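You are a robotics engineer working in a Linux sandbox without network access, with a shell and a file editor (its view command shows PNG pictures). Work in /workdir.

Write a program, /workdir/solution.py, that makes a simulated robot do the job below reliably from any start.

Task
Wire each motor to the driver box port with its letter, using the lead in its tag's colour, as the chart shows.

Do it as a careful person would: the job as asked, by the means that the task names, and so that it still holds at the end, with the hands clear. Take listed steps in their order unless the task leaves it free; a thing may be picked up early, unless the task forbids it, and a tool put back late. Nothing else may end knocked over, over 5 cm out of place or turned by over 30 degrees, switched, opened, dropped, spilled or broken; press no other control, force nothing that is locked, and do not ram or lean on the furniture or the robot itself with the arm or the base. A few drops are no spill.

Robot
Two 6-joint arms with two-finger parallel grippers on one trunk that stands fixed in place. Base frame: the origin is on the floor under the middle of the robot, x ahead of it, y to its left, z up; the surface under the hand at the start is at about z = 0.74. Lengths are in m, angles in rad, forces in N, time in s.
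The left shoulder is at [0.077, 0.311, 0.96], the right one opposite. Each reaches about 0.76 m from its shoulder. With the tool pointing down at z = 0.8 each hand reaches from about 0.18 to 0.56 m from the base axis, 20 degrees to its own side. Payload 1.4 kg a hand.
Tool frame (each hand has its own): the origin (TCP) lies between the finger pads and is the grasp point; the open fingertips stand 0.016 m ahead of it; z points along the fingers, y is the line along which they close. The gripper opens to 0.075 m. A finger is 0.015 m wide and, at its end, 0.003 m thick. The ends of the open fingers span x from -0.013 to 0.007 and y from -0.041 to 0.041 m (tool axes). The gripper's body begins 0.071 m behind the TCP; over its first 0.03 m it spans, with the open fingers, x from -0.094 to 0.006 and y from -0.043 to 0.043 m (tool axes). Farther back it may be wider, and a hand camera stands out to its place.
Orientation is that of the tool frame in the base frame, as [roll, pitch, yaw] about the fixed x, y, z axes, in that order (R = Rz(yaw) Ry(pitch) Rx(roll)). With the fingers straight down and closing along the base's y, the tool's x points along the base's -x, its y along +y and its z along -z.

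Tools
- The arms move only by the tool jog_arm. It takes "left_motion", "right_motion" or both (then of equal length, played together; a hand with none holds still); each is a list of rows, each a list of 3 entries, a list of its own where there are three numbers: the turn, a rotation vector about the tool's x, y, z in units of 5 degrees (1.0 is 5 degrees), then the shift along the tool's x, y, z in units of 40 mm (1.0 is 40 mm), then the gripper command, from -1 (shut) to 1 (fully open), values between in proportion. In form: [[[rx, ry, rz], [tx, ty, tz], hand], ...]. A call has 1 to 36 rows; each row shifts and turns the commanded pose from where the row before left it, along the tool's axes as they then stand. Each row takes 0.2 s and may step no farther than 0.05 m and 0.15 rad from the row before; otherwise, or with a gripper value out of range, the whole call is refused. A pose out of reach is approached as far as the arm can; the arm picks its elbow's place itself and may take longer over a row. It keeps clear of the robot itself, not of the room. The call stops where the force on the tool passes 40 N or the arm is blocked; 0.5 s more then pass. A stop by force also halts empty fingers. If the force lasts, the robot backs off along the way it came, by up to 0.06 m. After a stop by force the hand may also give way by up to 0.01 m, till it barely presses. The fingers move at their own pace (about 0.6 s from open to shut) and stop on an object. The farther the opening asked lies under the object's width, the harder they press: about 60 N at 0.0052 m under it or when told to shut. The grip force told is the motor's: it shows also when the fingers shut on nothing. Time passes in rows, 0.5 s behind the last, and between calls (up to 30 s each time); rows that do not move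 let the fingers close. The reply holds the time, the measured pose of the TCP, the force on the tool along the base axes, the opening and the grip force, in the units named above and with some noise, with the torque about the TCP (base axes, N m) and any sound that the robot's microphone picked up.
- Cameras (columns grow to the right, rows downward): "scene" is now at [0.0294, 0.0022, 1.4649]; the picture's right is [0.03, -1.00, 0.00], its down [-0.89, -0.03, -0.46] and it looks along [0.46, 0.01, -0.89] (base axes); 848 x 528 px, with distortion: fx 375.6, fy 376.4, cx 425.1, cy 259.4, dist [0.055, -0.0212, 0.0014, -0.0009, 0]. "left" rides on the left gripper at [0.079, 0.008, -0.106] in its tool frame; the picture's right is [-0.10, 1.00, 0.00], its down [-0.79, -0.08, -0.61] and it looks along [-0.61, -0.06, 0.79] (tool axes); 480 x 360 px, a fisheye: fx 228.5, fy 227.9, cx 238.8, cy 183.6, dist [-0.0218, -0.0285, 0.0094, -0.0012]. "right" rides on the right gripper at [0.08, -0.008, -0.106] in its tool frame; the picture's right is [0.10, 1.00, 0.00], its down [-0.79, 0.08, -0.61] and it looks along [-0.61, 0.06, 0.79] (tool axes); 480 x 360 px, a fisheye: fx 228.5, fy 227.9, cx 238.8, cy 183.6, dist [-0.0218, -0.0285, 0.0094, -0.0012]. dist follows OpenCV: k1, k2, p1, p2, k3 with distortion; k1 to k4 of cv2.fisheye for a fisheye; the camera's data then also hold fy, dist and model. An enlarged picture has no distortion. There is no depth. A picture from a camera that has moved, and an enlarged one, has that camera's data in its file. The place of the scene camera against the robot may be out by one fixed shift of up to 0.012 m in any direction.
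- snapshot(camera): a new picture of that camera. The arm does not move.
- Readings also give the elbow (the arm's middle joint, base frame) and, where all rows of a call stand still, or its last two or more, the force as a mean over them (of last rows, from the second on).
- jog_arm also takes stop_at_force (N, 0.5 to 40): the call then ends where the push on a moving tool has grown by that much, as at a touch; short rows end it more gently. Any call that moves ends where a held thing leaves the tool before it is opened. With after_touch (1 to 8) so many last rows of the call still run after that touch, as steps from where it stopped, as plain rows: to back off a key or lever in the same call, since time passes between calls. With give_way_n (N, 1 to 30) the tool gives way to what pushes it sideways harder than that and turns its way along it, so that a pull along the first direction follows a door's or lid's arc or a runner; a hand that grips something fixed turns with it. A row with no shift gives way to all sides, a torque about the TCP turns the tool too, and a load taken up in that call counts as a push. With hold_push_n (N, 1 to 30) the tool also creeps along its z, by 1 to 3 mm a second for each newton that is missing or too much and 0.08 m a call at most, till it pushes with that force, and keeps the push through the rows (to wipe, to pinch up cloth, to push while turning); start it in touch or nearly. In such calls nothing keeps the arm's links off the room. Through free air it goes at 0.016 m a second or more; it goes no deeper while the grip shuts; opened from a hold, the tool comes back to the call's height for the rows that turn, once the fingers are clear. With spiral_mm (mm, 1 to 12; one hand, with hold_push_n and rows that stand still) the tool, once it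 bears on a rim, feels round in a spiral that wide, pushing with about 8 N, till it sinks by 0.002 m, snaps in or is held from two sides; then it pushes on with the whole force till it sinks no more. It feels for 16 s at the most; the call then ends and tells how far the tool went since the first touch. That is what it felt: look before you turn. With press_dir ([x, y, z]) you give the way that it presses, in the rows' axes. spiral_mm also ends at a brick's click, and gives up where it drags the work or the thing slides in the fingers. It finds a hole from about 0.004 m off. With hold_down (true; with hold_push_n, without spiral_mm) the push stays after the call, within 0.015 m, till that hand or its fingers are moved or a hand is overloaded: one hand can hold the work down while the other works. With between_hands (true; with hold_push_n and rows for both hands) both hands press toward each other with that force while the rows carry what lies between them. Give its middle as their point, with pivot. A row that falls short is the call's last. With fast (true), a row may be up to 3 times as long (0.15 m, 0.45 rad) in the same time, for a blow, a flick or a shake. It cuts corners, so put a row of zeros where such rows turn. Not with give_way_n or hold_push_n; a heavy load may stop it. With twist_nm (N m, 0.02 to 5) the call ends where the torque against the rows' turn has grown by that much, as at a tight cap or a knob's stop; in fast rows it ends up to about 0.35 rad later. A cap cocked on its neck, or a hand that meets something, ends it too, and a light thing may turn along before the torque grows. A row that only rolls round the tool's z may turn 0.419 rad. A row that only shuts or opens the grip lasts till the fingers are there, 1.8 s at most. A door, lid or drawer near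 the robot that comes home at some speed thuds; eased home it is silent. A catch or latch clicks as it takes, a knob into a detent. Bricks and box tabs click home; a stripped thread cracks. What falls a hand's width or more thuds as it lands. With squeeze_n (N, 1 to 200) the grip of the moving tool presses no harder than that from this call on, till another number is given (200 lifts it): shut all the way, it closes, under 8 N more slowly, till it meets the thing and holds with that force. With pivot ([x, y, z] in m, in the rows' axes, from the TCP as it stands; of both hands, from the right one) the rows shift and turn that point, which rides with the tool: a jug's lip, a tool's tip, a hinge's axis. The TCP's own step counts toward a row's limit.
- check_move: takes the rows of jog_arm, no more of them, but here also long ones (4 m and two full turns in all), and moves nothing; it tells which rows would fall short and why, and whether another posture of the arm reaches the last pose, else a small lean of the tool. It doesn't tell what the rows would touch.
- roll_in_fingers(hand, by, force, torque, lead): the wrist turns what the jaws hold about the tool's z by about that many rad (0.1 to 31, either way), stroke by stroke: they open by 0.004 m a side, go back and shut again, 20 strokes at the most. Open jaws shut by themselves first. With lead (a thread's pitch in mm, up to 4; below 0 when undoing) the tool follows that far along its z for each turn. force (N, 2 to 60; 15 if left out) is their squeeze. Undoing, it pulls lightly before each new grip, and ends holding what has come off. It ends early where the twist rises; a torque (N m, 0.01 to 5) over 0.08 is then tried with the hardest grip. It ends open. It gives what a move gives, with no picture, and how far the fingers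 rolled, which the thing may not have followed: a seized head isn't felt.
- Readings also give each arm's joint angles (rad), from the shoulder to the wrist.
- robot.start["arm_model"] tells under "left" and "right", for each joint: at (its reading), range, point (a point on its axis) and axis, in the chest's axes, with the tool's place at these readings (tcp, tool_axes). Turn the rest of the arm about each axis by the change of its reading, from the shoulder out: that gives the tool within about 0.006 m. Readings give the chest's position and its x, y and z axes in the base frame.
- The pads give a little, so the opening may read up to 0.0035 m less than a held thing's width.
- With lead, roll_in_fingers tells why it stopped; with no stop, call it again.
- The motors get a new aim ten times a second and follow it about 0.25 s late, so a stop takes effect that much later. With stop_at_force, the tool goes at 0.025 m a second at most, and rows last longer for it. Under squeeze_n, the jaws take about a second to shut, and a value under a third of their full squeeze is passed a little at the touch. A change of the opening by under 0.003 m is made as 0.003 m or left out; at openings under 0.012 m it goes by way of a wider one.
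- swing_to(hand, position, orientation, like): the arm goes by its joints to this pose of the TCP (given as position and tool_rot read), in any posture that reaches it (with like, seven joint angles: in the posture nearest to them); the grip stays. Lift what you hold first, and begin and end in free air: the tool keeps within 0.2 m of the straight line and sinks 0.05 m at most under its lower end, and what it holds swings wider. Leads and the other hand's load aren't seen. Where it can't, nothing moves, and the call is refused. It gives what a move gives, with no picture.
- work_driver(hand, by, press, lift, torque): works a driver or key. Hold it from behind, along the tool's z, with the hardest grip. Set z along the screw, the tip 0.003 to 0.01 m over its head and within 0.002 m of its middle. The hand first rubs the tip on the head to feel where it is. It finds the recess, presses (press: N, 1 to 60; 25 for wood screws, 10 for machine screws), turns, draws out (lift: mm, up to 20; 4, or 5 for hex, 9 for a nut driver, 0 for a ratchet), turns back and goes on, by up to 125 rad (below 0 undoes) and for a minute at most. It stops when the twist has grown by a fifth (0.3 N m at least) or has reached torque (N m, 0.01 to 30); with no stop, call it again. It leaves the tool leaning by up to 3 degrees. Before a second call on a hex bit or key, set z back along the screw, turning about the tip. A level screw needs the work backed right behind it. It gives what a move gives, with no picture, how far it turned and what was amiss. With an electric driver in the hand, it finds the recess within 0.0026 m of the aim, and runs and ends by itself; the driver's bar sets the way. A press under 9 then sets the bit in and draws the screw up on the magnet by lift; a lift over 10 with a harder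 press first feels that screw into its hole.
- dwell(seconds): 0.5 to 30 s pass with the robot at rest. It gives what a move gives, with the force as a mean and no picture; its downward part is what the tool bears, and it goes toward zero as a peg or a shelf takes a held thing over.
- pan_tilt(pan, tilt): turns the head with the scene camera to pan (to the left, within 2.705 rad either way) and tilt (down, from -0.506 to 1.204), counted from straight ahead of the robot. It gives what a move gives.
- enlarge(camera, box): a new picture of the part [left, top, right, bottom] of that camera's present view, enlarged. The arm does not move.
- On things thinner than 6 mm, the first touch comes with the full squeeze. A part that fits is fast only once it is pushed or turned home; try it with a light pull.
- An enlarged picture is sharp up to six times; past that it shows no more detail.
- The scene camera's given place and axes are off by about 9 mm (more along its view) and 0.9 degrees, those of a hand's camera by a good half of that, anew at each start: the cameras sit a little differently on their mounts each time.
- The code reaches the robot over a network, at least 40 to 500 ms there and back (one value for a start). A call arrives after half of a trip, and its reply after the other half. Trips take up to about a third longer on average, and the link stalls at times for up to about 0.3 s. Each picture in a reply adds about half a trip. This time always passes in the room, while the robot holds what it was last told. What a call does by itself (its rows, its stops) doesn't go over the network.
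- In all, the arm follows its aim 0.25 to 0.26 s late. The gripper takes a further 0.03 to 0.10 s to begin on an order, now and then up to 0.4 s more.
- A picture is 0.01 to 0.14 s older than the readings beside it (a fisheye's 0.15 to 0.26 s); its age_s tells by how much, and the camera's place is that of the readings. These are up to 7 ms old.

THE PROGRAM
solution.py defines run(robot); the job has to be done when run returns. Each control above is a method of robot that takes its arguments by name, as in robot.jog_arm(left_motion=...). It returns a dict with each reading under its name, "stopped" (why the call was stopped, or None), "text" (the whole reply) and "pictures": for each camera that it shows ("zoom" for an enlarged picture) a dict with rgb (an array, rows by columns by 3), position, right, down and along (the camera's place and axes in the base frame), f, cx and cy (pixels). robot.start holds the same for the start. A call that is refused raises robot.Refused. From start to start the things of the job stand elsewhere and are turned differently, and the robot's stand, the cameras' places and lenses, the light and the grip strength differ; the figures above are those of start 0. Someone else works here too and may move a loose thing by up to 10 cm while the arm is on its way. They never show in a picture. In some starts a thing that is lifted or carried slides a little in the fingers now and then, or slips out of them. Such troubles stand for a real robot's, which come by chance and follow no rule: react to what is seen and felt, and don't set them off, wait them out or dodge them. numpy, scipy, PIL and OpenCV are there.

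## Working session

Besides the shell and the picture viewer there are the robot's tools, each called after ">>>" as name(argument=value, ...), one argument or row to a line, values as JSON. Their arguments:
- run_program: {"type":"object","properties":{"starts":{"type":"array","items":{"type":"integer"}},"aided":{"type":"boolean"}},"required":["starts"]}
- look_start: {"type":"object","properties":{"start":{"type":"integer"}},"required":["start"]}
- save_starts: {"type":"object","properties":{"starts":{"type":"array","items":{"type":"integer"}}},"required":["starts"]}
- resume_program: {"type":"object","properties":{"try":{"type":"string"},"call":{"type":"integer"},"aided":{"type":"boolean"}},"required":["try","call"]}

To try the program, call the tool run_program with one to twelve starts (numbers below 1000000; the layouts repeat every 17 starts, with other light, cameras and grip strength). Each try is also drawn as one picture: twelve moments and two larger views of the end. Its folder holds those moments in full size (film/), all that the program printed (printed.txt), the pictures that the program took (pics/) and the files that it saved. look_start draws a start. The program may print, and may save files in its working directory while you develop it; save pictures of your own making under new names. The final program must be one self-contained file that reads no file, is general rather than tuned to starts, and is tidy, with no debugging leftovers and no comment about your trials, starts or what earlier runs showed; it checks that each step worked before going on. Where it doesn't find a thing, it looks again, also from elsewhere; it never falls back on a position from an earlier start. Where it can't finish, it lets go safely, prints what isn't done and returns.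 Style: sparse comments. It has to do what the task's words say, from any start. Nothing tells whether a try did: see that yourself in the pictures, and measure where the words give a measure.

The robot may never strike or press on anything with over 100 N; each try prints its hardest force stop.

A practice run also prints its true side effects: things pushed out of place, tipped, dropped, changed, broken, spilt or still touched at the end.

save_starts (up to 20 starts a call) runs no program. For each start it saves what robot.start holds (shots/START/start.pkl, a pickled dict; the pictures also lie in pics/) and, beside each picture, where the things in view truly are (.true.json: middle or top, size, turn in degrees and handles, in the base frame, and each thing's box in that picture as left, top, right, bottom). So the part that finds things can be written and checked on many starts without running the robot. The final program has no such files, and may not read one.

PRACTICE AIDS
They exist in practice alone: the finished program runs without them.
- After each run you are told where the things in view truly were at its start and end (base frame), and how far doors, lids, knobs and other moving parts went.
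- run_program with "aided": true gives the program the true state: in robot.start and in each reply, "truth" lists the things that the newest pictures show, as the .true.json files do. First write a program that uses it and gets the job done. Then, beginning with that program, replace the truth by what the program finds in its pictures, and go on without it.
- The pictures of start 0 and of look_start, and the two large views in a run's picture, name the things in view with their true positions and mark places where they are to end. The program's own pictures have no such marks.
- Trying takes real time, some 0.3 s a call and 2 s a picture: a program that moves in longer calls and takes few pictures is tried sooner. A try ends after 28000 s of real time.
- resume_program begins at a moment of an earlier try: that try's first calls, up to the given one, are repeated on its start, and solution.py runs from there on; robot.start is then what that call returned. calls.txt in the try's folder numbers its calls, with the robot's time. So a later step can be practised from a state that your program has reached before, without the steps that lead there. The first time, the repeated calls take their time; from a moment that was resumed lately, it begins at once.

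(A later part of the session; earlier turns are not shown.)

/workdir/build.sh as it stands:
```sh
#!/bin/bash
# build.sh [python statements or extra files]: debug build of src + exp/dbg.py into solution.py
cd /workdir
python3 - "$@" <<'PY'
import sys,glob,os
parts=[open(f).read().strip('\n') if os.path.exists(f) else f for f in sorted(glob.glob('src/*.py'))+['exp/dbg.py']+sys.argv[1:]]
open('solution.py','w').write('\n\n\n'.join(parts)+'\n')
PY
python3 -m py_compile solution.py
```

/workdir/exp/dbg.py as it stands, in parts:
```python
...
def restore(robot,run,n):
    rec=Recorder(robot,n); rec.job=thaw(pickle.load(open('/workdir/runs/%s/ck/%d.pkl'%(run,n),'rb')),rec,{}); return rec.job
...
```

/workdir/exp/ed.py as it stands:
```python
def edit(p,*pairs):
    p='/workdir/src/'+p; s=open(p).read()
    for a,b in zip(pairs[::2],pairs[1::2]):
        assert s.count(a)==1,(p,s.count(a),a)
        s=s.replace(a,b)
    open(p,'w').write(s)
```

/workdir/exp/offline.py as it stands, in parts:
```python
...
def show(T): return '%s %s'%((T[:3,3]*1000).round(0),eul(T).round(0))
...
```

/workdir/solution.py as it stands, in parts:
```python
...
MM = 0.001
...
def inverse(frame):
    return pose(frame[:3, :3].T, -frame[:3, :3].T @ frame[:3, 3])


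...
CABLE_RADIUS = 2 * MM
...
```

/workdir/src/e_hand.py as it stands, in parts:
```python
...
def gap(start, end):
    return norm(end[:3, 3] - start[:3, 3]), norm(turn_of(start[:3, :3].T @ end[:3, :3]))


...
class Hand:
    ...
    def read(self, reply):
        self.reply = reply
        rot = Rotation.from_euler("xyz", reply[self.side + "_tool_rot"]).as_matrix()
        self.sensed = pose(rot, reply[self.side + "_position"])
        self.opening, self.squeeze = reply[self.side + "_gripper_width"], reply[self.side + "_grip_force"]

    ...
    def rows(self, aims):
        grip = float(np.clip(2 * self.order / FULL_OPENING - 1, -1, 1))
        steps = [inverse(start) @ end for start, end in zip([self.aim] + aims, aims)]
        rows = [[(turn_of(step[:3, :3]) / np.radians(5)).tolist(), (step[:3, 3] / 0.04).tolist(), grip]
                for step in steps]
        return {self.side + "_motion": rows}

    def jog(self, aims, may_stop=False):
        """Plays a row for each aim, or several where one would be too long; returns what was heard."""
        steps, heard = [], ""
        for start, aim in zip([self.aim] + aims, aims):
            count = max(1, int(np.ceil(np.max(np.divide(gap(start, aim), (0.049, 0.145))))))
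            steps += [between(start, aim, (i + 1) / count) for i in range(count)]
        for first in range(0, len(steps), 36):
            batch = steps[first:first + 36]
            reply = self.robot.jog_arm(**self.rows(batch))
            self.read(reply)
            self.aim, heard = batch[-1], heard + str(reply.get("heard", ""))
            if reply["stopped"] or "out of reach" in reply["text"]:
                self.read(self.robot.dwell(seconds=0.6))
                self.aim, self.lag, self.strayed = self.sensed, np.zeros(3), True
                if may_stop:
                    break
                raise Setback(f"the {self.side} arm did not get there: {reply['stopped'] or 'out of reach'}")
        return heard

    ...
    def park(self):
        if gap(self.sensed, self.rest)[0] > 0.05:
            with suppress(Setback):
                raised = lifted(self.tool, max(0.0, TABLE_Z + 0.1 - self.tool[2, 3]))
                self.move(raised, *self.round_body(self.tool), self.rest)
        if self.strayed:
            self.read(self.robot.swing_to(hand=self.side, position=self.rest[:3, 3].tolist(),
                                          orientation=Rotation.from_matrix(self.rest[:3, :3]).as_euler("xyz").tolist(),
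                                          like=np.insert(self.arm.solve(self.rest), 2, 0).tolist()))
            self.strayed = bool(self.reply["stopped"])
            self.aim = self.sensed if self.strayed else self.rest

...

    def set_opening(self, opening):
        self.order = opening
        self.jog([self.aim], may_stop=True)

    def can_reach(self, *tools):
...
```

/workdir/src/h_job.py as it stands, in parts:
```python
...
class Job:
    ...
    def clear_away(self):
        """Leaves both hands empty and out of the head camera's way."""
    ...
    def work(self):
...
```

```bash
cd /workdir && for s in 682 690 695; do echo == $s; grep -n -B3 -A1 "SETBACK\|SAYS.*\(force\|left the\)" runs/040_start$s/log.txt | cut -c1-230 | grep -v "SAYS \['heard" | head -50; done
```

```text
== 682
26-[45 70s] plug green [ -33.1 -378.     9.9] [89.9 -1.9 38.6] 0.98 0.89
27-[46 70s] TOW green right [-124.8 -516.5   16. ] [180.   15.  172.1] [-120.2 -534.7   59.8] [-168.5    6.2  179.7] [-121.6 -605.4   59.8] [-168.5    6.2 -167.4] [-165.7 -592.8   59.8] [-168.5    6.2  174.3] [-193.8 -579.    19. 
28-[48 82s]  cable [ -2.  -22.8   2. ]
29:[52 90s]    SAYS ['stopped in row 1 (right hand): the held thing left the tool; the commanded pose is now the measured one']
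30-[53 91s]  gripped 0.0022 [-5.8 -0.3 -5.1] [ 0.3 -0.4 -0.3] 56.2
31:[54 94s]    SAYS ['stopped in row 6 (right hand): the held thing left the tool; the commanded pose is now the measured one']
32:[55 95s] SETBACK the right arm did not get there: stopped in row 6 (right hand): the held thing left the tool; the commanded pose is now the measured one 
33-[63 104s] CHECKPOINT 63 
--
159-[222 357s] CARRY blue right -0.22 [-77.5 -65.2   6.5] [ 0.  0. -2.] [-77.5 -65.2  55. ] [ 0.  0. -2.] [ -80. -200.   55.] [0. 0. 0.] [ -58. -220.   36.] [0. 0. 0.]
160-[224 363s]  seen [-2.8  4.   3.6] [14.4 -6.1  1. ] 1.00 0.93
161-[226 365s]  plug 1.00 0.79 [14.3 -5.7 -1.2] miss [ 3.2  6.8 12.5]
162:[228 367s] SETBACK the blue plug is no longer between the fingers 
163-[231 372s] short red 0.019 [-0.1 -0.1 -0. ] [-0.6  1.1 -0.7] 0.8952380952380953
== 690
24-[34 39s] plug green [  94.8 -394.     6.4] [ -0.1  -0.4 -42.1] 0.92 0.94
25-[35 39s] TOW green right [ -23.3 -301.9   16. ] [180.   15.  179.2] [ -18.  -330.4   58.8] [ 169.5    5.1 -176. ] [ -16.8 -399.1   58.8] [ 169.5    5.1 -152.2] [ -56.7 -453.4   58.8] [ 169.5    5.1 -131.2] [-117.1 -501.7   58.8
26-[37 48s]  cable [-1.1  0.7  2. ]
27:[41 53s]    SAYS ['stopped in row 1 (right hand): the held thing left the tool; the commanded pose is now the measured one']
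28-[42 54s]  gripped 0.0033 [-3.9 -1.1 -0.1] [-0.3 -0.9 -0.2] 9.2
--
32-[51 64s] check right hand would fall short: row 1 (row 1: the arm can't take that pose from this posture; short by 0.006 m and 0.0 rad; another posture of the arm reaches the 
33-[53 64s] TOW red right [ 100.6 -383.    16. ] [-180.    15.   156.6] [  76.  -377.9   57.2] [-165.5   12.7  151.5] [  -9.5 -380.2   57.2] [-165.5   12.7  131.5] [ -95.9 -381.8   57.2] [-165.5   12.7  119.1] [-160.5 -384.    19.
34-[55 70s]  cable [0.5 1.6 2. ]
35:[59 77s]    SAYS ['stopped in row 1 (right hand): the held thing left the tool; the commanded pose is now the measured one']
36-[60 78s]  gripped 0.002 [-3.1  0.  -2.1] [-0.4 -0.4 -0.1] 56.3
--
99-[141 177s] plug yellow [ 53.8 385.    6.4] [ 3.   0.4 21.7] 0.90 0.98
100-[142 177s] TOW yellow left [-102.6  386.2   16. ] [-180.    15.  -147.2] [-110.5  411.9   57.4] [ 174.7    1.7 -158. ] [-155.9  486.3   57.4] [174.7   1.7 178.1] [-201.9  562.1   57.4] [174.7   1.7 163. ] [-207.4  566.5   19. 
101-[144 187s]  cable [1. 5. 2.]
102:[148 193s]    SAYS ['stopped in row 1 (left hand): the held thing left the tool; the commanded pose is now the measured one']
103-[149 194s]  gripped 0.003 [-3.3  3.6 -0.1] [-0.6 -0.6 -0. ] 17.9
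--
115-[172 224s] TOW blue left [-36.3 435.   16. ] [-180.    15.  -177.9] [-51.3 414.1  55.5] [ 168.2    6.6 -169.6] [-109.9  367.6   55.5] [ 168.2    6.6 -141.5] [-136.5  352.8   19. ] [-180.    15.  -131.6]
116-[174 231s]  cable [ 0.7 12.5  2. ]
117-[178 237s]  gripped 0.0023 [-1.1  2.1  0.3] [-0.8 -0.4  0.2] 55.9
118:[179 240s]    SAYS ['stopped in row 13 (left hand): the held thing left the tool; the commanded pose is now the measured one']
119:[180 241s] SETBACK the left arm did not get there: stopped in row 13 (left hand): the held thing left the tool; the commanded pose is now the measured one 
120-[188 249s] short red 0.019 [-0.2 -0.2 -0.1] [-1.4  0.5 -1.5] 0.9038461538461539
--
214-[339 445s]  seen [ 1.7  1.8 -1. ] [ 0.1 -0.2  1.1] 0.99 0.95
215-[341 447s]  plug 1.00 0.91 [ 1.3 -0.3  9.6] miss [ 1.5 -1.7 15.3]
216-[343 448s]  plug 0.91 0.74 [ 0.3 -0.6  9.4] miss [-0.9 -0.1 -0.1]
217:[344 449s]    SAYS ['stopped in row 1 (right hand): the force on the tool passed its limit at 40 N (the readings are from after the stop); the commanded pose is now the measured one']
218-[347 451s]   held [ 1.6 -0.1 -0.6] [-0.3  0.4  0. ] 0.83 25 0.0149
--
327-[462 605s] plug red [   1.  -104.1    6.7] [ -5.1  -2.4 -37.5] 0.85 0.96
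328-[464 605s] TOW red right [ -65.3 -109.7   16. ] [-180.    15.  -114.6] [-85.6 -97.2  42.8] [-178.3    0.8 -129.9] [-111.5  -93.3   19. ] [ 180.    15.  -144.2]
329-[466 615s]  cable [-2.4  2.2  2. ]
330:[470 622s]    SAYS ['stopped in row 1 (right hand): the held thing left the tool; the commanded pose is now the measured one']
331-[471 623s]  gripped 0.0036 [-0.9  0.9 -2.7] [ 0.  -0.   0.3] 8.5
332:[472 624s]    SAYS ['stopped in row 1 (right hand): the held thing left the tool; the commanded pose is now the measured one']
333:[473 625s] SETBACK the right arm did not get there: stopped in row 1 (right hand): the held thing left the tool; the commanded pose is now the measured one 
334-[481 633s] short blue -0.22 [-0. -0. -0.] [-0.   1.3 -1. ] 0.8867924528301887
== 695
16-[31 46s] SCRAMBLE blue
17-[31 46s] TOW blue left [ 69.2 314.1  16.1] [-180.    25.  -179.7] [ 62.3 336.4  43.6] [-174.1   11.8  167.6] [ 26.2 397.4  43.6] [-174.1   11.8  134.4] [ 21.4 399.5  19.1] [180.   25.  132.5]
18-[33 52s]  cable [1.5 6.4 2. ]
19:[37 60s]    SAYS ['stopped in row 1 (left hand): the held thing left the tool; the commanded pose is now the measured one']
20-[38 62s]  gripped 0.0034 [-2.7 -0.9 -3.2] [-0.2 -0.3  0. ] 5.7
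--
57-[103 170s]  plug 0.93 0.88 [ 0.  -0.3 -5.2] miss [-3.4 -3.1 -0.1]
58-[108 175s]  plug 0.94 0.87 [ 0.1 -0.4 -5.2] miss [-3.2 -3.   0.4]
59-[113 180s]  plug 0.95 0.86 [ 0.2 -0.3 -5.2] miss [-3.1 -2.9  0.6]
60:[118 186s]    SAYS ['stopped in row 1 (right hand): the force on the tool passed its limit at 40 N (the readings are from after the stop); the commanded pose is now the measured one']
61-[121 189s]   held [ 0.5 -0.2  1.2] [ 0.4 -1.3  0. ] 0.97 32 0.0151
--
100-[165 262s] plug yellow [ 14.2 308.7   6.4] [  0.3   0.8 -15. ] 0.99 0.97
101-[166 262s] TOW yellow left [-118.9  401.2   16. ] [-180.    15.  -175.3] [-113.2  426.5   59. ] [172.2   3.  174.7] [-115.2  514.2   59. ] [172.2   3.  154.3] [-183.3  572.8   59. ] [172.2   3.  161.6] [-187.9  578.3   19. ] [
102-[168 272s]  cable [-3.4  6.3  2. ]
103:[172 281s]    SAYS ['stopped in row 1 (left hand): the held thing left the tool; the commanded pose is now the measured one']
104-[173 282s]  gripped 0.0034 [-2.8 -1.1 -1.4] [-0.3 -0.4  0.3] 9.5
--
134-[209 347s] plug yellow [-56.1 477.2   6.5] [ -0.3  -0.1 -42.4] 1.00 0.94
135-[210 347s] TOW yellow left [-214.4  535.3   16. ] [-180.    15.  -108.1] [-196.3  551.8   60.6] [ 165.5   18.5 -121. ] [-188.9  578.3   19. ] [-180.    15.  -125.2]
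136-[212 360s]  cable [-3.3  2.9  2. ]
137:[216 368s]    SAYS ['stopped in row 1 (left hand): the held thing left the tool; the commanded pose is now the measured one']
138-[217 369s]  gripped 0.0034 [-3.3 -2.8 -2.1] [ 0.6 -0.3 -0.1] 8.0
```

```bash
cd /workdir && for r in 038 039 040; do echo $r; cat runs/${r}_start*/log.txt | grep -c " TOW "; cat runs/${r}_start*/log.txt | grep SETBACK | sed 's/.*SETBACK//' | sed 's/red\|blue\|green\|yellow/C/' | sort | uniq -c; done; grep -h "gripped" runs/040_start*/log.txt | awk '{print $4, $NF}' | sort | uniq -c | sort -k2 | awk '{printf "%s:%s(%s) ", $2,$3,$1}'
```

```text
038
17
     18  injected drop 
      8  the C plug did not go into its socket 
      1  the C plug is not in the fingers as it should be 
      5  the fingers do not get around the C plug 
039
75
      7  the C lead is out of sight or reach 
      1  the C plug did not go into its socket 
      2  the C plug is no longer between the fingers 
      3  the fingers do not get around the C plug 
     20  the fingers missed the C cable 
040
71
      3  the C plug did not go into its socket 
      2  the C plug is held badly 
      1  the C plug is no longer between the fingers 
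     29  the fingers do not get around the C plug 
     12  the fingers missed the C cable 
      1  the left arm did not get there: stopped in row 13 (left hand): the held thing left the tool; the commanded pose is now the measuC one 
      1  the right arm did not get there: stopped in row 1 (right hand): the held thing left the tool; the commanded pose is now the measuC one 
      1  the right arm did not get there: stopped in row 6 (right hand): the held thing left the tool; the commanded pose is now the measuC one 
0.0014:0.0(2) 0.0014:0.1(1) 0.0018:0.0(2) 0.0018:0.1(1) 0.002:51.9(1) 0.002:56.3(1) 0.0021:53.2(1) 0.0021:55.7(1) 0.0022:0.0(1) 0.0022:0.1(1) 0.0022:56.2(1) 0.0023:55.9(1) 0.0025:0.1(1) 0.0029:0.0(1) 0.0029:0.1(2) 0.003:17.9(1) 0.0031:10.7(1) 0.0031:14.6(1) 0.0032:10.0(1) 0.0032:10.2(1) 0.0032:11.6(1) 0.0032:11.7(1) 0.0032:12.0(1) 0.0032:12.2(1) 0.0032:12.6(1) 0.0032:12.8(1) 0.0032:12.9(1) 0.0033:10.5(1) 0.0033:10.6(1) 0.0033:11.0(1) 0.0033:11.5(1) 0.0033:11.9(2) 0.0033:12.1(1) 0.0033:9.1(1) 0.0033:9.2(1) 0.0033:9.5(1) 0.0034:10.1(1) 0.0034:10.8(1) 0.0034:11.0(1) 0.0034:11.5(1) 0.0034:11.7(1) 0.0034:12.3(1) 0.0034:12.5(1) 0.0034:5.7(1) 0.0034:7.0(1) 0.0034:8.0(1) 0.0034:8.2(1) 0.0034:9.5(1) 0.0035:12.2(1) 0.0035:7.9(1) 0.0035:8.8(1) 0.0035:8.9(1) 0.0035:9.5(1) 0.0036:10.1(1) 0.0036:10.5(1) 0.0036:10.9(1) 0.0036:11.7(1) 0.0036:11.9(1) 0.0036:12.0(1) 0.0036:6.9(1) 0.0036:7.4(1) 0.0036:7.5(1) 0.0036:8.3(1) 0.0036:8.5(1) 0.0036:8.6(1) 0.0036:8.7(1) 0.0059:21.3(1) 
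```

```bash
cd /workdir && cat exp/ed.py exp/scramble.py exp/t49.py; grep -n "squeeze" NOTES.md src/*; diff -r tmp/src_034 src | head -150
```

```text
def edit(p,*pairs):
    p='/workdir/src/'+p; s=open(p).read()
    for a,b in zip(pairs[::2],pairs[1::2]):
        assert s.count(a)==1,(p,s.count(a),a)
        s=s.replace(a,b)
    open(p,'w').write(s)
LIMIT=1700
_work=Job.work
def _random_tow(job,lead,other,rng):
    P,b=job.planner,job.bench; b.find_plugs(lead)
    if len(lead.plugs)<2: return None
    side=np.sign(np.median(b.local(lead.points)[:,1])); ends=np.array([p[:3,3] for p in lead.plugs]); rear=ends.mean(0)
    grips=list(itertools.islice(P.grips(lead),30)); found=[]
    for _ in range(400 if grips else 0):
        hand,grip=grips[rng.integers(len(grips))]; hitch=apply(grip,APEX)
        a=rng.uniform(0,2*np.pi); d=np.array([np.cos(a),np.sin(a),0]); n=rng.uniform(0.05,0.2)
        if d@unit(hitch-rear)<-0.1: continue
        moves=trailer(hitch,rear,[hitch+n*d]); after=apply(moves[-1],lead.points[::5]); loc=b.local(after)
        yaw=abs(wrap(heading(moves[-1]@middle_of(lead.plugs))))
        trail=np.concatenate([apply(m@p,PLUG_LINE) for m in moves for p in lead.plugs])
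        if loc[:,0].min()<-0.235 or (loc[:,1]*side).min()<0.2 or (loc[:,1]*side).max()>0.58 or yaw>0.85: continue
        if distances(trail,other.points).min()<0.009 or b.clearance(np.r_[trail,after]).min()<0.012: continue
        if np.sum(distances(after,other.points)<0.002)<3: continue
        raised=lifted(turned_about(rear,0.25*np.cross(unit(hitch-rear),UP))@grip,0.005)
        way=[m@raised for m in moves]+[lifted(moves[-1]@grip,0.003)]
        if P.passes(hand,[grip]+way[::2]+way[-1:]) and P.allowed(hand,grip,way): return Tow(lead,hand,grip,way,moves[-1])
def _scrambled(self):
    rng=np.random.default_rng(); by={l.colour:l for l in self.bench.leads}
    for pair in (('red','green'),('blue','yellow')):
        self.bench.survey()
        for k in rng.permutation(2):
            tow=_random_tow(self,by[pair[k]],by[pair[1-k]],rng)
            if tow:
                note('SCRAMBLE',pair[k]); print('scrambled',pair[k])
                with suppress(Setback): self.tow(*tow)
                self.clear_away(); break
    for l in self.bench.leads: l.misses=0
    _work(self)
Job.work=_scrambled
import sys,re,pickle,glob,numpy as np
# per tow: opening (mm) and grip force at the grip and at the end of the way
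rows=[]
for d in [d for a in sys.argv[1:] for d in sorted(glob.glob(f'/workdir/runs/{a}_start*'))]:
    R={}
    with open(d+'/replies.pkl','rb') as f:
        while True:
            try: x=pickle.load(f); R[x[0]]=x
            except EOFError: break
    side=None
    for l in open(d+'/log.txt'):
        m=re.search(r'TOW \w+ (\w+)',l)
        if m: side=m[1]
        m=re.match(r'\[(\d+) .*gripped (\S+) \[(.*?)\]',l)
        if m and int(m[1])+1 in R:
            n=int(m[1]); g=lambda k,w:R[k][3][side+w]
            rows.append((d[14:],n,g(n,'_gripper_width')*1e3,g(n+1,'_gripper_width')*1e3,g(n,'_grip_force'),g(n+1,'_grip_force'),float(m[3].split()[2])))
A=np.array([r[2:] for r in rows]); print(len(A))
print('at grip',np.histogram(A[:,0],[-1,.3,.7,1.5,2,2.5,3,3.5,4,5,20])[0]); print('at end ',np.histogram(A[:,1],[-1,.3,.7,1.5,2,2.5,3,3.5,4,5,20])[0]); print('force',np.percentile(A[:,2],[0,10,50,90,100]),np.percentile(A[:,3],[0,10,50,90,100]))
print(' | '.join('%s:%d %.1f>%.1f z%.0f'%(r[0].replace('_start','/'),r[1],r[2],r[3],r[6]) for r in rows if r[2]>0.7 and (r[2]<2 or r[3]<2)))
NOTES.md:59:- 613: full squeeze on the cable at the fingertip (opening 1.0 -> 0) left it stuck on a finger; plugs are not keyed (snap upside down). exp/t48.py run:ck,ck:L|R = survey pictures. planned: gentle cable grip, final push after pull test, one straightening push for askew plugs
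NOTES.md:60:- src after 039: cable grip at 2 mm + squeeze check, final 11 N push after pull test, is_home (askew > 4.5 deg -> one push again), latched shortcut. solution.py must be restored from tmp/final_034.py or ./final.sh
src/e_hand.py:92:        self.opening, self.squeeze = reply[self.side + "_gripper_width"], reply[self.side + "_grip_force"]
src/h_job.py:254:        note(' gripped', hand.opening, show(inverse(grip) @ hand.tool), hand.squeeze)  #D
src/h_job.py:256:        if hand.squeeze < 3:
diff -r tmp/src_034/e_hand.py src/e_hand.py
92c92
<         self.opening = reply[self.side + "_gripper_width"]
---
>         self.opening, self.squeeze = reply[self.side + "_gripper_width"], reply[self.side + "_grip_force"]
diff -r tmp/src_034/f_bench.py src/f_bench.py
11c11
<         self.snapped, self.seated, self.stuck = set(), [], []
---
>         self.snapped, self.pushed_again, self.seated, self.stuck = set(), set(), [], []
100c100
<             home = [y for y in taken if self.shortfall(lead.colour, y) < (2.0 if y in lead.snapped else 1.4) * MM]
---
>             home = [y for y in taken if self.is_home(lead, y, wired=len(taken) == 2)]
122,123c122,123
<     def shortfall(self, colour, y):
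<         """How far a plug that sits in its socket stands short of home."""
---
>     def is_home(self, lead, y, wired):
>         """Whether a plug is all the way in its socket. Once its lead is wired, it should also sit straight."""
128,130c128,132
<         fit = fit_plug(view.only(colour), colour, [seat @ pose(at=(-2 * MM, 0, 0))], leeway)
<         if (inverse(seat) @ fit.frame)[0, 3] < -1.4 * MM: note('short', colour, y, show(inverse(seat) @ fit.frame), fit.share)  #D
<         return -(inverse(seat) @ fit.frame)[0, 3]
---
>         fit = fit_plug(view.only(lead.colour), lead.colour, [seat @ pose(at=(-2 * MM, 0, 0))], leeway)
>         plug = inverse(seat) @ fit.frame
>         note('short', lead.colour, y, show(plug), fit.share)  #D
>         askew = wired and y not in lead.pushed_again and abs(heading(plug)) > np.radians(4.5)
>         return -plug[0, 3] < (2.0 if y in lead.snapped else 1.4) * MM and not askew
diff -r tmp/src_034/g_plan.py src/g_plan.py
236a237
>         lead.pushed_again.add(y)
249a251,252
>         plugged = [point for other in bench.leads if other is not lead and other.seated for point in other.points]
>         room[distances(spots, plugged) < 0.015] = -1
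254c257
<                 if span > 0.035 and abs(span - wanted) < 0.08 and askew < 1.8:
---
>                 if span > 0.035 and abs(span - wanted) < 0.08 and askew < 1.8 and free >= 0:
301a305
>             handicap = 0.02 * len(tried) + 15 * max(0.0, 0.016 - distances(hitch, self.bench.others(lead)))
304c308
<                 found.append((cost + 0.02 * len(tried), Tow(lead, hand, grip, way, moves[-1])))
---
>                 found.append((cost + handicap, Tow(lead, hand, grip, way, moves[-1])))
diff -r tmp/src_034/h_job.py src/h_job.py
40,41c40,41
<     def drive_home(self):
<         """Returns whether the plug stays in the socket, and whether it was heard to snap."""
---
>     def drive_home(self, latched):
>         """Returns whether the plug stays in the socket, and whether it was heard to snap; a latched one is silent."""
51,52c51,53
<             if snapped:
<                 return True, True
---
>             if snapped or latched:
>                 self.hand.jog([self.push(force) for force in (2, 6, 9, 11, 11, 11, 8, 4, 0)], may_stop=True)
>                 return True, snapped
197c198,199
<             stays, snapped = mating.drive_home()
---
>             stays, snapped = mating.drive_home(latched=started and y in lead.snapped)
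>             lead.snapped.discard(y)
226d227
<             lead.snapped.discard(socket)
245a247,249
>         room = min(distances(cable, without_specks(coloured_points(view, colour, cable[2])))
>                    for colour in COLOURS if colour != lead.colour)
>         hand.order = float(np.clip(2 * room - 0.01, 0.016, PICK_OPENING))
249,250c253,254
<         hand.set_opening(0.0)
<         note(' gripped', hand.opening, show(inverse(grip) @ hand.tool))  #D
---
>         hand.set_opening(CABLE_RADIUS)  # shut all the way, the fingers would crush the cable
>         note(' gripped', hand.opening, show(inverse(grip) @ hand.tool), hand.squeeze)  #D
252c256
<         if hand.opening < 0.7 * MM:
---
>         if hand.squeeze < 3:
```

```bash
cd /workdir && python3 - <<'EOF'
exec(open('exp/ed.py').read())
edit('e_hand.py',
'''        self.opening, self.squeeze = reply[self.side + "_gripper_width"], reply[self.side + "_grip_force"]
''','''        self.opening = reply[self.side + "_gripper_width"]
''',
'''    def jog(self, aims, may_stop=False):''','''    def jog(self, aims, may_stop=False, **options):''',
'''self.robot.jog_arm(**self.rows(batch))''','''self.robot.jog_arm(**self.rows(batch), **options)''',
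'''        if self.strayed:
            self.read(self.robot.swing_to(''','''        shift, angle = gap(self.sensed, self.aim)
        if self.strayed or shift > 0.01 or angle > 0.035:  # near the trunk, rows can fall short untold
            self.read(self.robot.swing_to(''',
'''    def set_opening(self, opening):
        self.order = opening
        self.jog([self.aim], may_stop=True)
''','''    def set_opening(self, opening, force=200):
        self.order = opening
        self.jog([self.aim], may_stop=True, squeeze_n=force)
''')
edit('h_job.py',
'''        hand.set_opening(CABLE_RADIUS)  # shut all the way, the fingers would crush the cable
''','''        hand.set_opening(0.0, force=20)
''',
''', show(inverse(grip) @ hand.tool), hand.squeeze)''',''', show(inverse(grip) @ hand.tool), hand.reply[hand.side + '_grip_force'])''',
'''        if hand.squeeze < 3:''','''        if hand.opening < 0.7 * MM:''')
EOF
./build.sh exp/scramble.py "LIMIT=330"; grep -n "LIMIT" solution.py
```

```text
1806:            if LIMIT and REC.t > LIMIT: return  #D
1841:REC=None; FILM=False; STRICT=False; LIMIT=0
1899:LIMIT=1700
1934:LIMIT=330
```

>>> run_program(
  starts=[682,690,695,694,613,686],
  aided=true,
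)

```text
start 682: the program ran to its end; ended at 348 s after 217 calls; force stops 0; side effects: none; picture: runs/041_start682/film.png
truly, at the start (base frame, m): red lead middle [0.566, -0.311, 0.743]; red plug middle [0.669, -0.287, 0.746], turned -127.0 degrees; red plug middle [0.632, -0.335, 0.746], turned -127.0 degrees; yellow lead middle [0.421, 0.391, 0.743]; yellow plug middle [0.522, 0.414, 0.746], turned -94.0 degrees; yellow plug middle [0.518, 0.354, 0.746], turned -94.0 degrees; green lead middle [0.365, -0.513, 0.743]; green plug middle [0.463, -0.478, 0.746], turned -53.0 degrees; green plug middle [0.427, -0.43, 0.746], turned -53.0 degrees; blue lead middle [0.398, 0.274, 0.743]; blue plug middle [0.497, 0.245, 0.746], turned -89.0 degrees; blue plug middle [0.497, 0.305, 0.746], turned -89.0 degrees
truly, at the end (base frame, m): red lead middle [0.367, -0.064, 0.75]; red plug middle [0.388, 0.026, 0.746], turned -80.0 degrees; red plug middle [0.447, -0.031, 0.776], turned -90.0 degrees; yellow lead middle [0.367, 0.457, 0.743]; yellow plug middle [0.468, 0.455, 0.746], turned -115.0 degrees; yellow plug middle [0.449, 0.383, 0.746], turned -116.0 degrees; green lead middle [0.306, -0.56, 0.743]; green plug middle [0.409, -0.541, 0.746], turned -58.0 degrees; green plug middle [0.37, -0.475, 0.746], turned -55.0 degrees; blue lead middle [0.361, -0.172, 0.759]; blue plug middle [0.447, -0.27, 0.776], turned -90.0 degrees; blue plug middle [0.446, -0.07, 0.776], turned -86.0 degrees
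scrambled red
scrambled blue
Not done: motor X is not wired to port X with the red lead.
Not done: motor Y is not wired to port Y with the yellow lead.
Not done: motor Z is not wired to port Z with the green lead.

start 690: the program ran to its end; ended at 344 s after 240 calls; force stops 0; side effects: none; picture: runs/041_start690/film.png
truly, at the start (base frame, m): red lead middle [0.567, -0.348, 0.743]; red plug middle [0.663, -0.306, 0.746], turned -119.0 degrees; red plug middle [0.633, -0.358, 0.746], turned -119.0 degrees; yellow lead middle [0.41, 0.277, 0.743]; yellow plug middle [0.493, 0.341, 0.746], turned -70.0 degrees; yellow plug middle [0.514, 0.284, 0.746], turned -70.0 degrees; green lead middle [0.464, -0.456, 0.743]; green plug middle [0.522, -0.541, 0.746], turned -129.0 degrees; green plug middle [0.56, -0.494, 0.746], turned -129.0 degrees; blue lead middle [0.511, 0.161, 0.744]; blue plug middle [0.563, 0.072, 0.746], turned -88.0 degrees; blue plug middle [0.561, 0.132, 0.746], turned -88.0 degrees; wiring chart middle [0.709, -0.01, 0.873], turned -93.0 degrees
truly, at the end (base frame, m): red lead middle [0.373, -0.114, 0.751]; red plug middle [0.392, -0.022, 0.746], turned -76.0 degrees; red plug middle [0.447, -0.081, 0.776], turned -90.0 degrees; yellow lead middle [0.274, 0.396, 0.743]; yellow plug middle [0.382, 0.369, 0.746], turned -121.0 degrees; yellow plug middle [0.33, 0.312, 0.746], turned -125.0 degrees; green lead middle [0.394, -0.602, 0.743]; green plug middle [0.499, -0.59, 0.746], turned -65.0 degrees; green plug middle [0.463, -0.518, 0.746], turned -58.0 degrees; blue lead middle [0.315, 0.02, 0.743]; blue plug middle [0.364, -0.082, 0.746], turned -89.0 degrees; blue plug middle [0.399, 0.054,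 0.746], turned -43.0 degrees
scrambled red
Not done: motor X is not wired to port X with the red lead.
Not done: motor Y is not wired to port Y with the yellow lead.
Not done: motor Z is not wired to port Z with the green lead.
Not done: motor E is not wired to port E with the blue lead.

start 695: the program ran to its end; ended at 342 s after 201 calls; force stops 0; side effects: none; picture: runs/041_start695/film.png
truly, at the start (base frame, m): red lead middle [0.537, -0.317, 0.744]; red plug middle [0.613, -0.248, 0.746], turned -64.0 degrees; red plug middle [0.639, -0.302, 0.746], turned -64.0 degrees; yellow lead middle [0.436, 0.363, 0.743]; yellow plug middle [0.54, 0.366, 0.746], turned -105.0 degrees; yellow plug middle [0.524, 0.308, 0.746], turned -105.0 degrees; green lead middle [0.485, -0.355, 0.743]; green plug middle [0.586, -0.373, 0.746], turned -83.0 degrees; green plug middle [0.579, -0.313, 0.746], turned -83.0 degrees; blue lead middle [0.566, 0.351, 0.745]; blue plug middle [0.667, 0.321, 0.746], turned -84.0 degrees; blue plug middle [0.66, 0.381, 0.746], turned -84.0 degrees
truly, at the end (base frame, m): red lead middle [0.386, 0.027, 0.752]; red plug middle [0.465, 0.079, 0.746], turned -82.0 degrees; red plug middle [0.497, 0.019, 0.776], turned -90.0 degrees; yellow lead middle [0.381, 0.475, 0.743]; yellow plug middle [0.476, 0.437, 0.746], turned -138.0 degrees; yellow plug middle [0.411, 0.362, 0.746], turned -152.0 degrees; green lead middle [0.384, -0.448, 0.743]; green plug middle [0.511, -0.46, 0.746], turned -73.0 degrees; green plug middle [0.384, -0.314, 0.746], turned -13.0 degrees; blue lead middle [0.333, 0.223, 0.743]; blue plug middle [0.43, 0.197, 0.746], turned -80.0 degrees; blue plug middle [0.431, 0.257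, 0.746], turned -76.0 degrees
scrambled green
scrambled blue
Not done: motor X is not wired to port X with the red lead.
Not done: motor Y is not wired to port Y with the yellow lead.
Not done: motor Z is not wired to port Z with the green lead.
Not done: motor E is not wired to port E with the blue lead.

start 694: the program ran to its end; ended at 364 s after 272 calls; force stops 0; side effects: none; picture: runs/041_start694/film.png
truly, at the start (base frame, m): red lead middle [0.467, -0.358, 0.743]; red plug middle [0.544, -0.335, 0.746], turned -62.0 degrees; red plug middle [0.572, -0.388, 0.746], turned -62.0 degrees; yellow lead middle [0.449, 0.45, 0.743]; yellow plug middle [0.552, 0.44, 0.746], turned -113.0 degrees; yellow plug middle [0.529, 0.384, 0.746], turned -113.0 degrees; green lead middle [0.318, -0.424, 0.743]; green plug middle [0.421, -0.431, 0.746], turned -77.0 degrees; green plug middle [0.407, -0.372, 0.747], turned -77.0 degrees; blue lead middle [0.585, 0.286, 0.743]; blue plug middle [0.687, 0.269, 0.746], turned -83.0 degrees; blue plug middle [0.679, 0.329, 0.746], turned -83.0 degrees
truly, at the end (base frame, m): red lead middle [0.366, 0.13, 0.759]; red plug middle [0.447, 0.22, 0.776], turned -90.0 degrees; red plug middle [0.447, 0.019, 0.776], turned -90.0 degrees; yellow lead middle [0.334, 0.124, 0.752]; yellow plug middle [0.371, 0.261, 0.746], turned -29.0 degrees; yellow plug middle [0.447, 0.057, 0.776], turned -90.0 degrees; green lead middle [0.27, -0.528, 0.743]; green plug middle [0.368, -0.501, 0.746], turned -53.0 degrees; green plug middle [0.33, -0.438, 0.746], turned -50.0 degrees; blue lead middle [0.362, -0.12, 0.759]; blue plug middle [0.447, -0.22, 0.776], turned -90.0 degrees; blue plug middle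 [0.447, -0.019, 0.776], turned -90.0 degrees
scrambled red
scrambled blue
Not done: motor Y is not wired to port Y with the yellow lead.
Not done: motor Z is not wired to port Z with the green lead.

start 613: the program ran to its end; ended at 360 s after 242 calls; force stops 0; side effects: none; picture: runs/041_start613/film.png
truly, at the start (base frame, m): red lead middle [0.463, -0.404, 0.743]; red plug middle [0.54, -0.335, 0.746], turned -65.0 degrees; red plug middle [0.565, -0.389, 0.746], turned -65.0 degrees; yellow lead middle [0.264, 0.36, 0.742]; yellow plug middle [0.356, 0.408, 0.746], turned -79.0 degrees; yellow plug middle [0.367, 0.349, 0.746], turned -79.0 degrees; green lead middle [0.306, -0.51, 0.743]; green plug middle [0.409, -0.5, 0.746], turned -68.0 degrees; green plug middle [0.386, -0.444, 0.747], turned -68.0 degrees; blue lead middle [0.46, 0.27, 0.743]; blue plug middle [0.564, 0.264, 0.746], turned -76.0 degrees; blue plug middle [0.55, 0.322, 0.746], turned -76.0 degrees
truly, at the end (base frame, m): red lead middle [0.337, -0.024, 0.751]; red plug middle [0.417, 0.028, 0.746], turned -80.0 degrees; red plug middle [0.447, -0.031, 0.776], turned -90.0 degrees; yellow lead middle [0.267, 0.506, 0.743]; yellow plug middle [0.374, 0.503, 0.746], turned -117.0 degrees; yellow plug middle [0.315, 0.395, 0.746], turned -144.0 degrees; green lead middle [0.292, -0.478, 0.743]; green plug middle [0.407, -0.523, 0.746], turned -89.0 degrees; green plug middle [0.338, -0.354, 0.746], turned -34.0 degrees; blue lead middle [0.338, -0.079, 0.752]; blue plug middle [0.423, -0.12, 0.746], turned -93.0 degrees; blue plug middle [0.447, -0.069, 0.776], turned -90.0 degrees
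scrambled red
scrambled blue
Not done: motor X is not wired to port X with the red lead.
Not done: motor Y is not wired to port Y with the yellow lead.
Not done: motor Z is not wired to port Z with the green lead.
Not done: motor E is not wired to port E with the blue lead.

start 686: the program ran to its end; ended at 352 s after 263 calls; force stops 0; side effects: none; picture: runs/041_start686/film.png
truly, at the start (base frame, m): red lead middle [0.512, -0.297, 0.744]; red plug middle [0.609, -0.266, 0.746], turned -89.0 degrees; red plug middle [0.613, -0.318, 0.746], turned -85.0 degrees; yellow lead middle [0.446, 0.399, 0.743]; yellow plug middle [0.526, 0.465, 0.746], turned -68.0 degrees; yellow plug middle [0.549, 0.409, 0.746], turned -68.0 degrees; green lead middle [0.484, -0.358, 0.744]; green plug middle [0.556, -0.432, 0.746], turned -119.0 degrees; green plug middle [0.586, -0.379, 0.747], turned -118.0 degrees; blue lead middle [0.558, 0.284, 0.743]; blue plug middle [0.664, 0.265, 0.746], turned -75.0 degrees; blue plug middle [0.649, 0.322, 0.746], turned -75.0 degrees
truly, at the end (base frame, m): red lead middle [0.388, 0.028, 0.751]; red plug middle [0.466, 0.09, 0.746], turned -75.0 degrees; red plug middle [0.497, 0.019, 0.776], turned -90.0 degrees; yellow lead middle [0.413, 0.515, 0.743]; yellow plug middle [0.516, 0.485, 0.746], turned -123.0 degrees; yellow plug middle [0.471, 0.431, 0.746], turned -122.0 degrees; green lead middle [0.42, -0.44, 0.743]; green plug middle [0.542, -0.476, 0.746], turned -87.0 degrees; green plug middle [0.45, -0.313, 0.746], turned -30.0 degrees; blue lead middle [0.392, -0.018, 0.753]; blue plug middle [0.472, -0.073, 0.746], turned -90.0 degrees; blue plug middle [0.497, -0.019, 0.776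], turned -90.0 degrees
scrambled red
scrambled blue
Not done: motor X is not wired to port X with the red lead.
Not done: motor Y is not wired to port Y with the yellow lead.
Not done: motor Z is not wired to port Z with the green lead.
Not done: motor E is not wired to port E with the blue lead.
```

```bash
cd /workdir && python3 exp/t49.py 041 | cut -c1-600; for r in 041; do cat runs/${r}_start*/log.txt | grep SETBACK | sed 's/.*SETBACK//' | sort | uniq -c; done; grep -h "SAYS" runs/041_start*/log.txt | sed 's/.*SAYS//' | cut -c1-150| sort | uniq -c | sort -rn | head; grep -h "gripped" runs/041_start*/log.txt | awk '{printf "%s:%s ", $4, $NF}'; echo; grep -h "  held" runs/041_start*/log.txt | awk '{printf "%s ", $NF}'; echo; grep -h "  held" runs/040_start68*/log.txt | awk '{printf "%s ", $NF}' | cut -c1-500
```

```text
28
at grip [ 0  0  0  0  2 15 11  0  0  0]
at end  [ 0  0  0  0  1 16 11  0  0  0]
force [16.7  19.41 23.15 26.43 55.9 ] [16.3  19.15 22.85 24.92 28.9 ]

     14  ['heard: snap']
0.0029:22.2 0.0031:22.8 0.0027:23.3 0.0032:21.9 0.0029:23.6 0.0024:28.6 0.0029:22.8 0.0029:23.8 0.0026:21.9 0.0029:20.8 0.0031:20.1 0.0029:22.4 0.003:17.8 0.0026:25.5 0.003:22.5 0.0033:17.4 0.002:55.9 0.003:25.0 0.003:24.9 0.003:24.8 0.0026:24.5 0.0029:22.9 0.0029:23.5 0.0025:29.8 0.0026:24.4 0.0034:16.7 0.0026:23.0 0.0031:23.8 
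0.0149 0.0148 0.0148 0.0148 0.0148 0.0148 0.015 0.0148 0.0148 0.0148 0.0148 0.0148 0.0149 0.0149 0.0146 0.0146 0.0146 0.0149 0.0149 0.0149 0.0146 0.0146 0.0146 0.0147 0.0147 0.0147 0.0147 0.0147 0.015 0.015 0.015 0.015 0.0147 0.0147 0.0147 0.0149 0.0149 0.0149 0.0149 0.0149 0.0149 0.0148 0.0148 0.0148 0.0148 0.0148 0.0151 0.0151 0.0151 0.0148 0.0148 0.0148 0.0148 0.0148 0.0148 0.0151 16 0.0148 0.0148 0.0148 0.0148 0.0148 0.0148 0.0148 0.0148 0.0148 0.0148 
0.0148 0.0148 0.0148 0.0148 0.0148 0.0148 0.0148 0.0148 0.0148 0.0148 0.0148 0.0148 0.0148 0.0148 0.0148 0.0148 0.0148 0.0148 0.0148 0.0148 0.0148 0.0148 0.0148 0.0151 0.0148 0.0148 0.0148 0.0148 0.0148 0.0148 0.0148 0.0148 0.0149 0.0149 0.0149 0.0149 0.0149 0.0149 0.0149 0.0149 0.0149 0.0149 0.0149 0.0149 0.0149 0.0149 0.0149 0.0149 0.0149 0.0149 0.0149 0.0149 0.0149 0.0149 0.0149 0.0149 0.0149 0.0149 0.0149 0.0149 0.0149 0.0149 0.0149 0.0149 0.0149 0.0149 0.0149 0.0146 0.0146 0.0146 0.0149 0.0
```

```bash
cd /workdir && cat > exp/resync.py <<'EOF'
LIMIT=330
def run(robot):
    job=restore(robot,'040_start694',59)
    h=job.hands[1]; print('before',gap(h.sensed,h.aim))
    job.clear_away(); print('after',gap(h.sensed,h.aim))
    job.work()
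EOF
./build.sh exp/resync.py
```

```text
(no output)
```

>>> resume_program(
  try="040_start694",
  call=59,
  aided=true,
)

```text
start 694: the program ran to its end; ended at 334 s after 235 calls; force stops 0; side effects: none; picture: runs/042_start694/film.png
truly, at the start (base frame, m): red lead middle [0.467, -0.358, 0.743]; red plug middle [0.544, -0.335, 0.746], turned -62.0 degrees; red plug middle [0.572, -0.388, 0.746], turned -62.0 degrees; yellow lead middle [0.449, 0.45, 0.743]; yellow plug middle [0.552, 0.44, 0.746], turned -113.0 degrees; yellow plug middle [0.529, 0.384, 0.746], turned -113.0 degrees; green lead middle [0.318, -0.424, 0.743]; green plug middle [0.421, -0.431, 0.746], turned -77.0 degrees; green plug middle [0.407, -0.372, 0.747], turned -77.0 degrees; blue lead middle [0.585, 0.286, 0.743]; blue plug middle [0.687, 0.269, 0.746], turned -83.0 degrees; blue plug middle [0.679, 0.329, 0.746], turned -83.0 degrees
truly, at the end (base frame, m): red lead middle [0.33, 0.049, 0.754]; red plug middle [0.401, 0.08, 0.746], turned -61.0 degrees; red plug middle [0.447, 0.019, 0.776], turned -90.0 degrees; yellow lead middle [0.449, 0.45, 0.743]; yellow plug middle [0.552, 0.44, 0.746], turned -113.0 degrees; yellow plug middle [0.529, 0.384, 0.746], turned -113.0 degrees; green lead middle [0.301, -0.55, 0.743]; green plug middle [0.419, -0.573, 0.746], turned -86.0 degrees; green plug middle [0.346, -0.439, 0.746], turned -39.0 degrees; blue lead middle [0.515, 0.341, 0.743]; blue plug middle [0.592, 0.279, 0.746], turned -109.0 degrees; blue plug middle [0.623, 0.332, 0.746], turned -110.0 degrees
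before (np.float64(0.023972656289957206), np.float64(0.0058781182257311645))
after (np.float64(0.0010049875621120005), np.float64(0.007107474653200469))
Trying again: the red plug is no longer between the fingers
Trying again: the red plug is no longer between the fingers
Trying again: the green plug is not in the fingers as it should be
```

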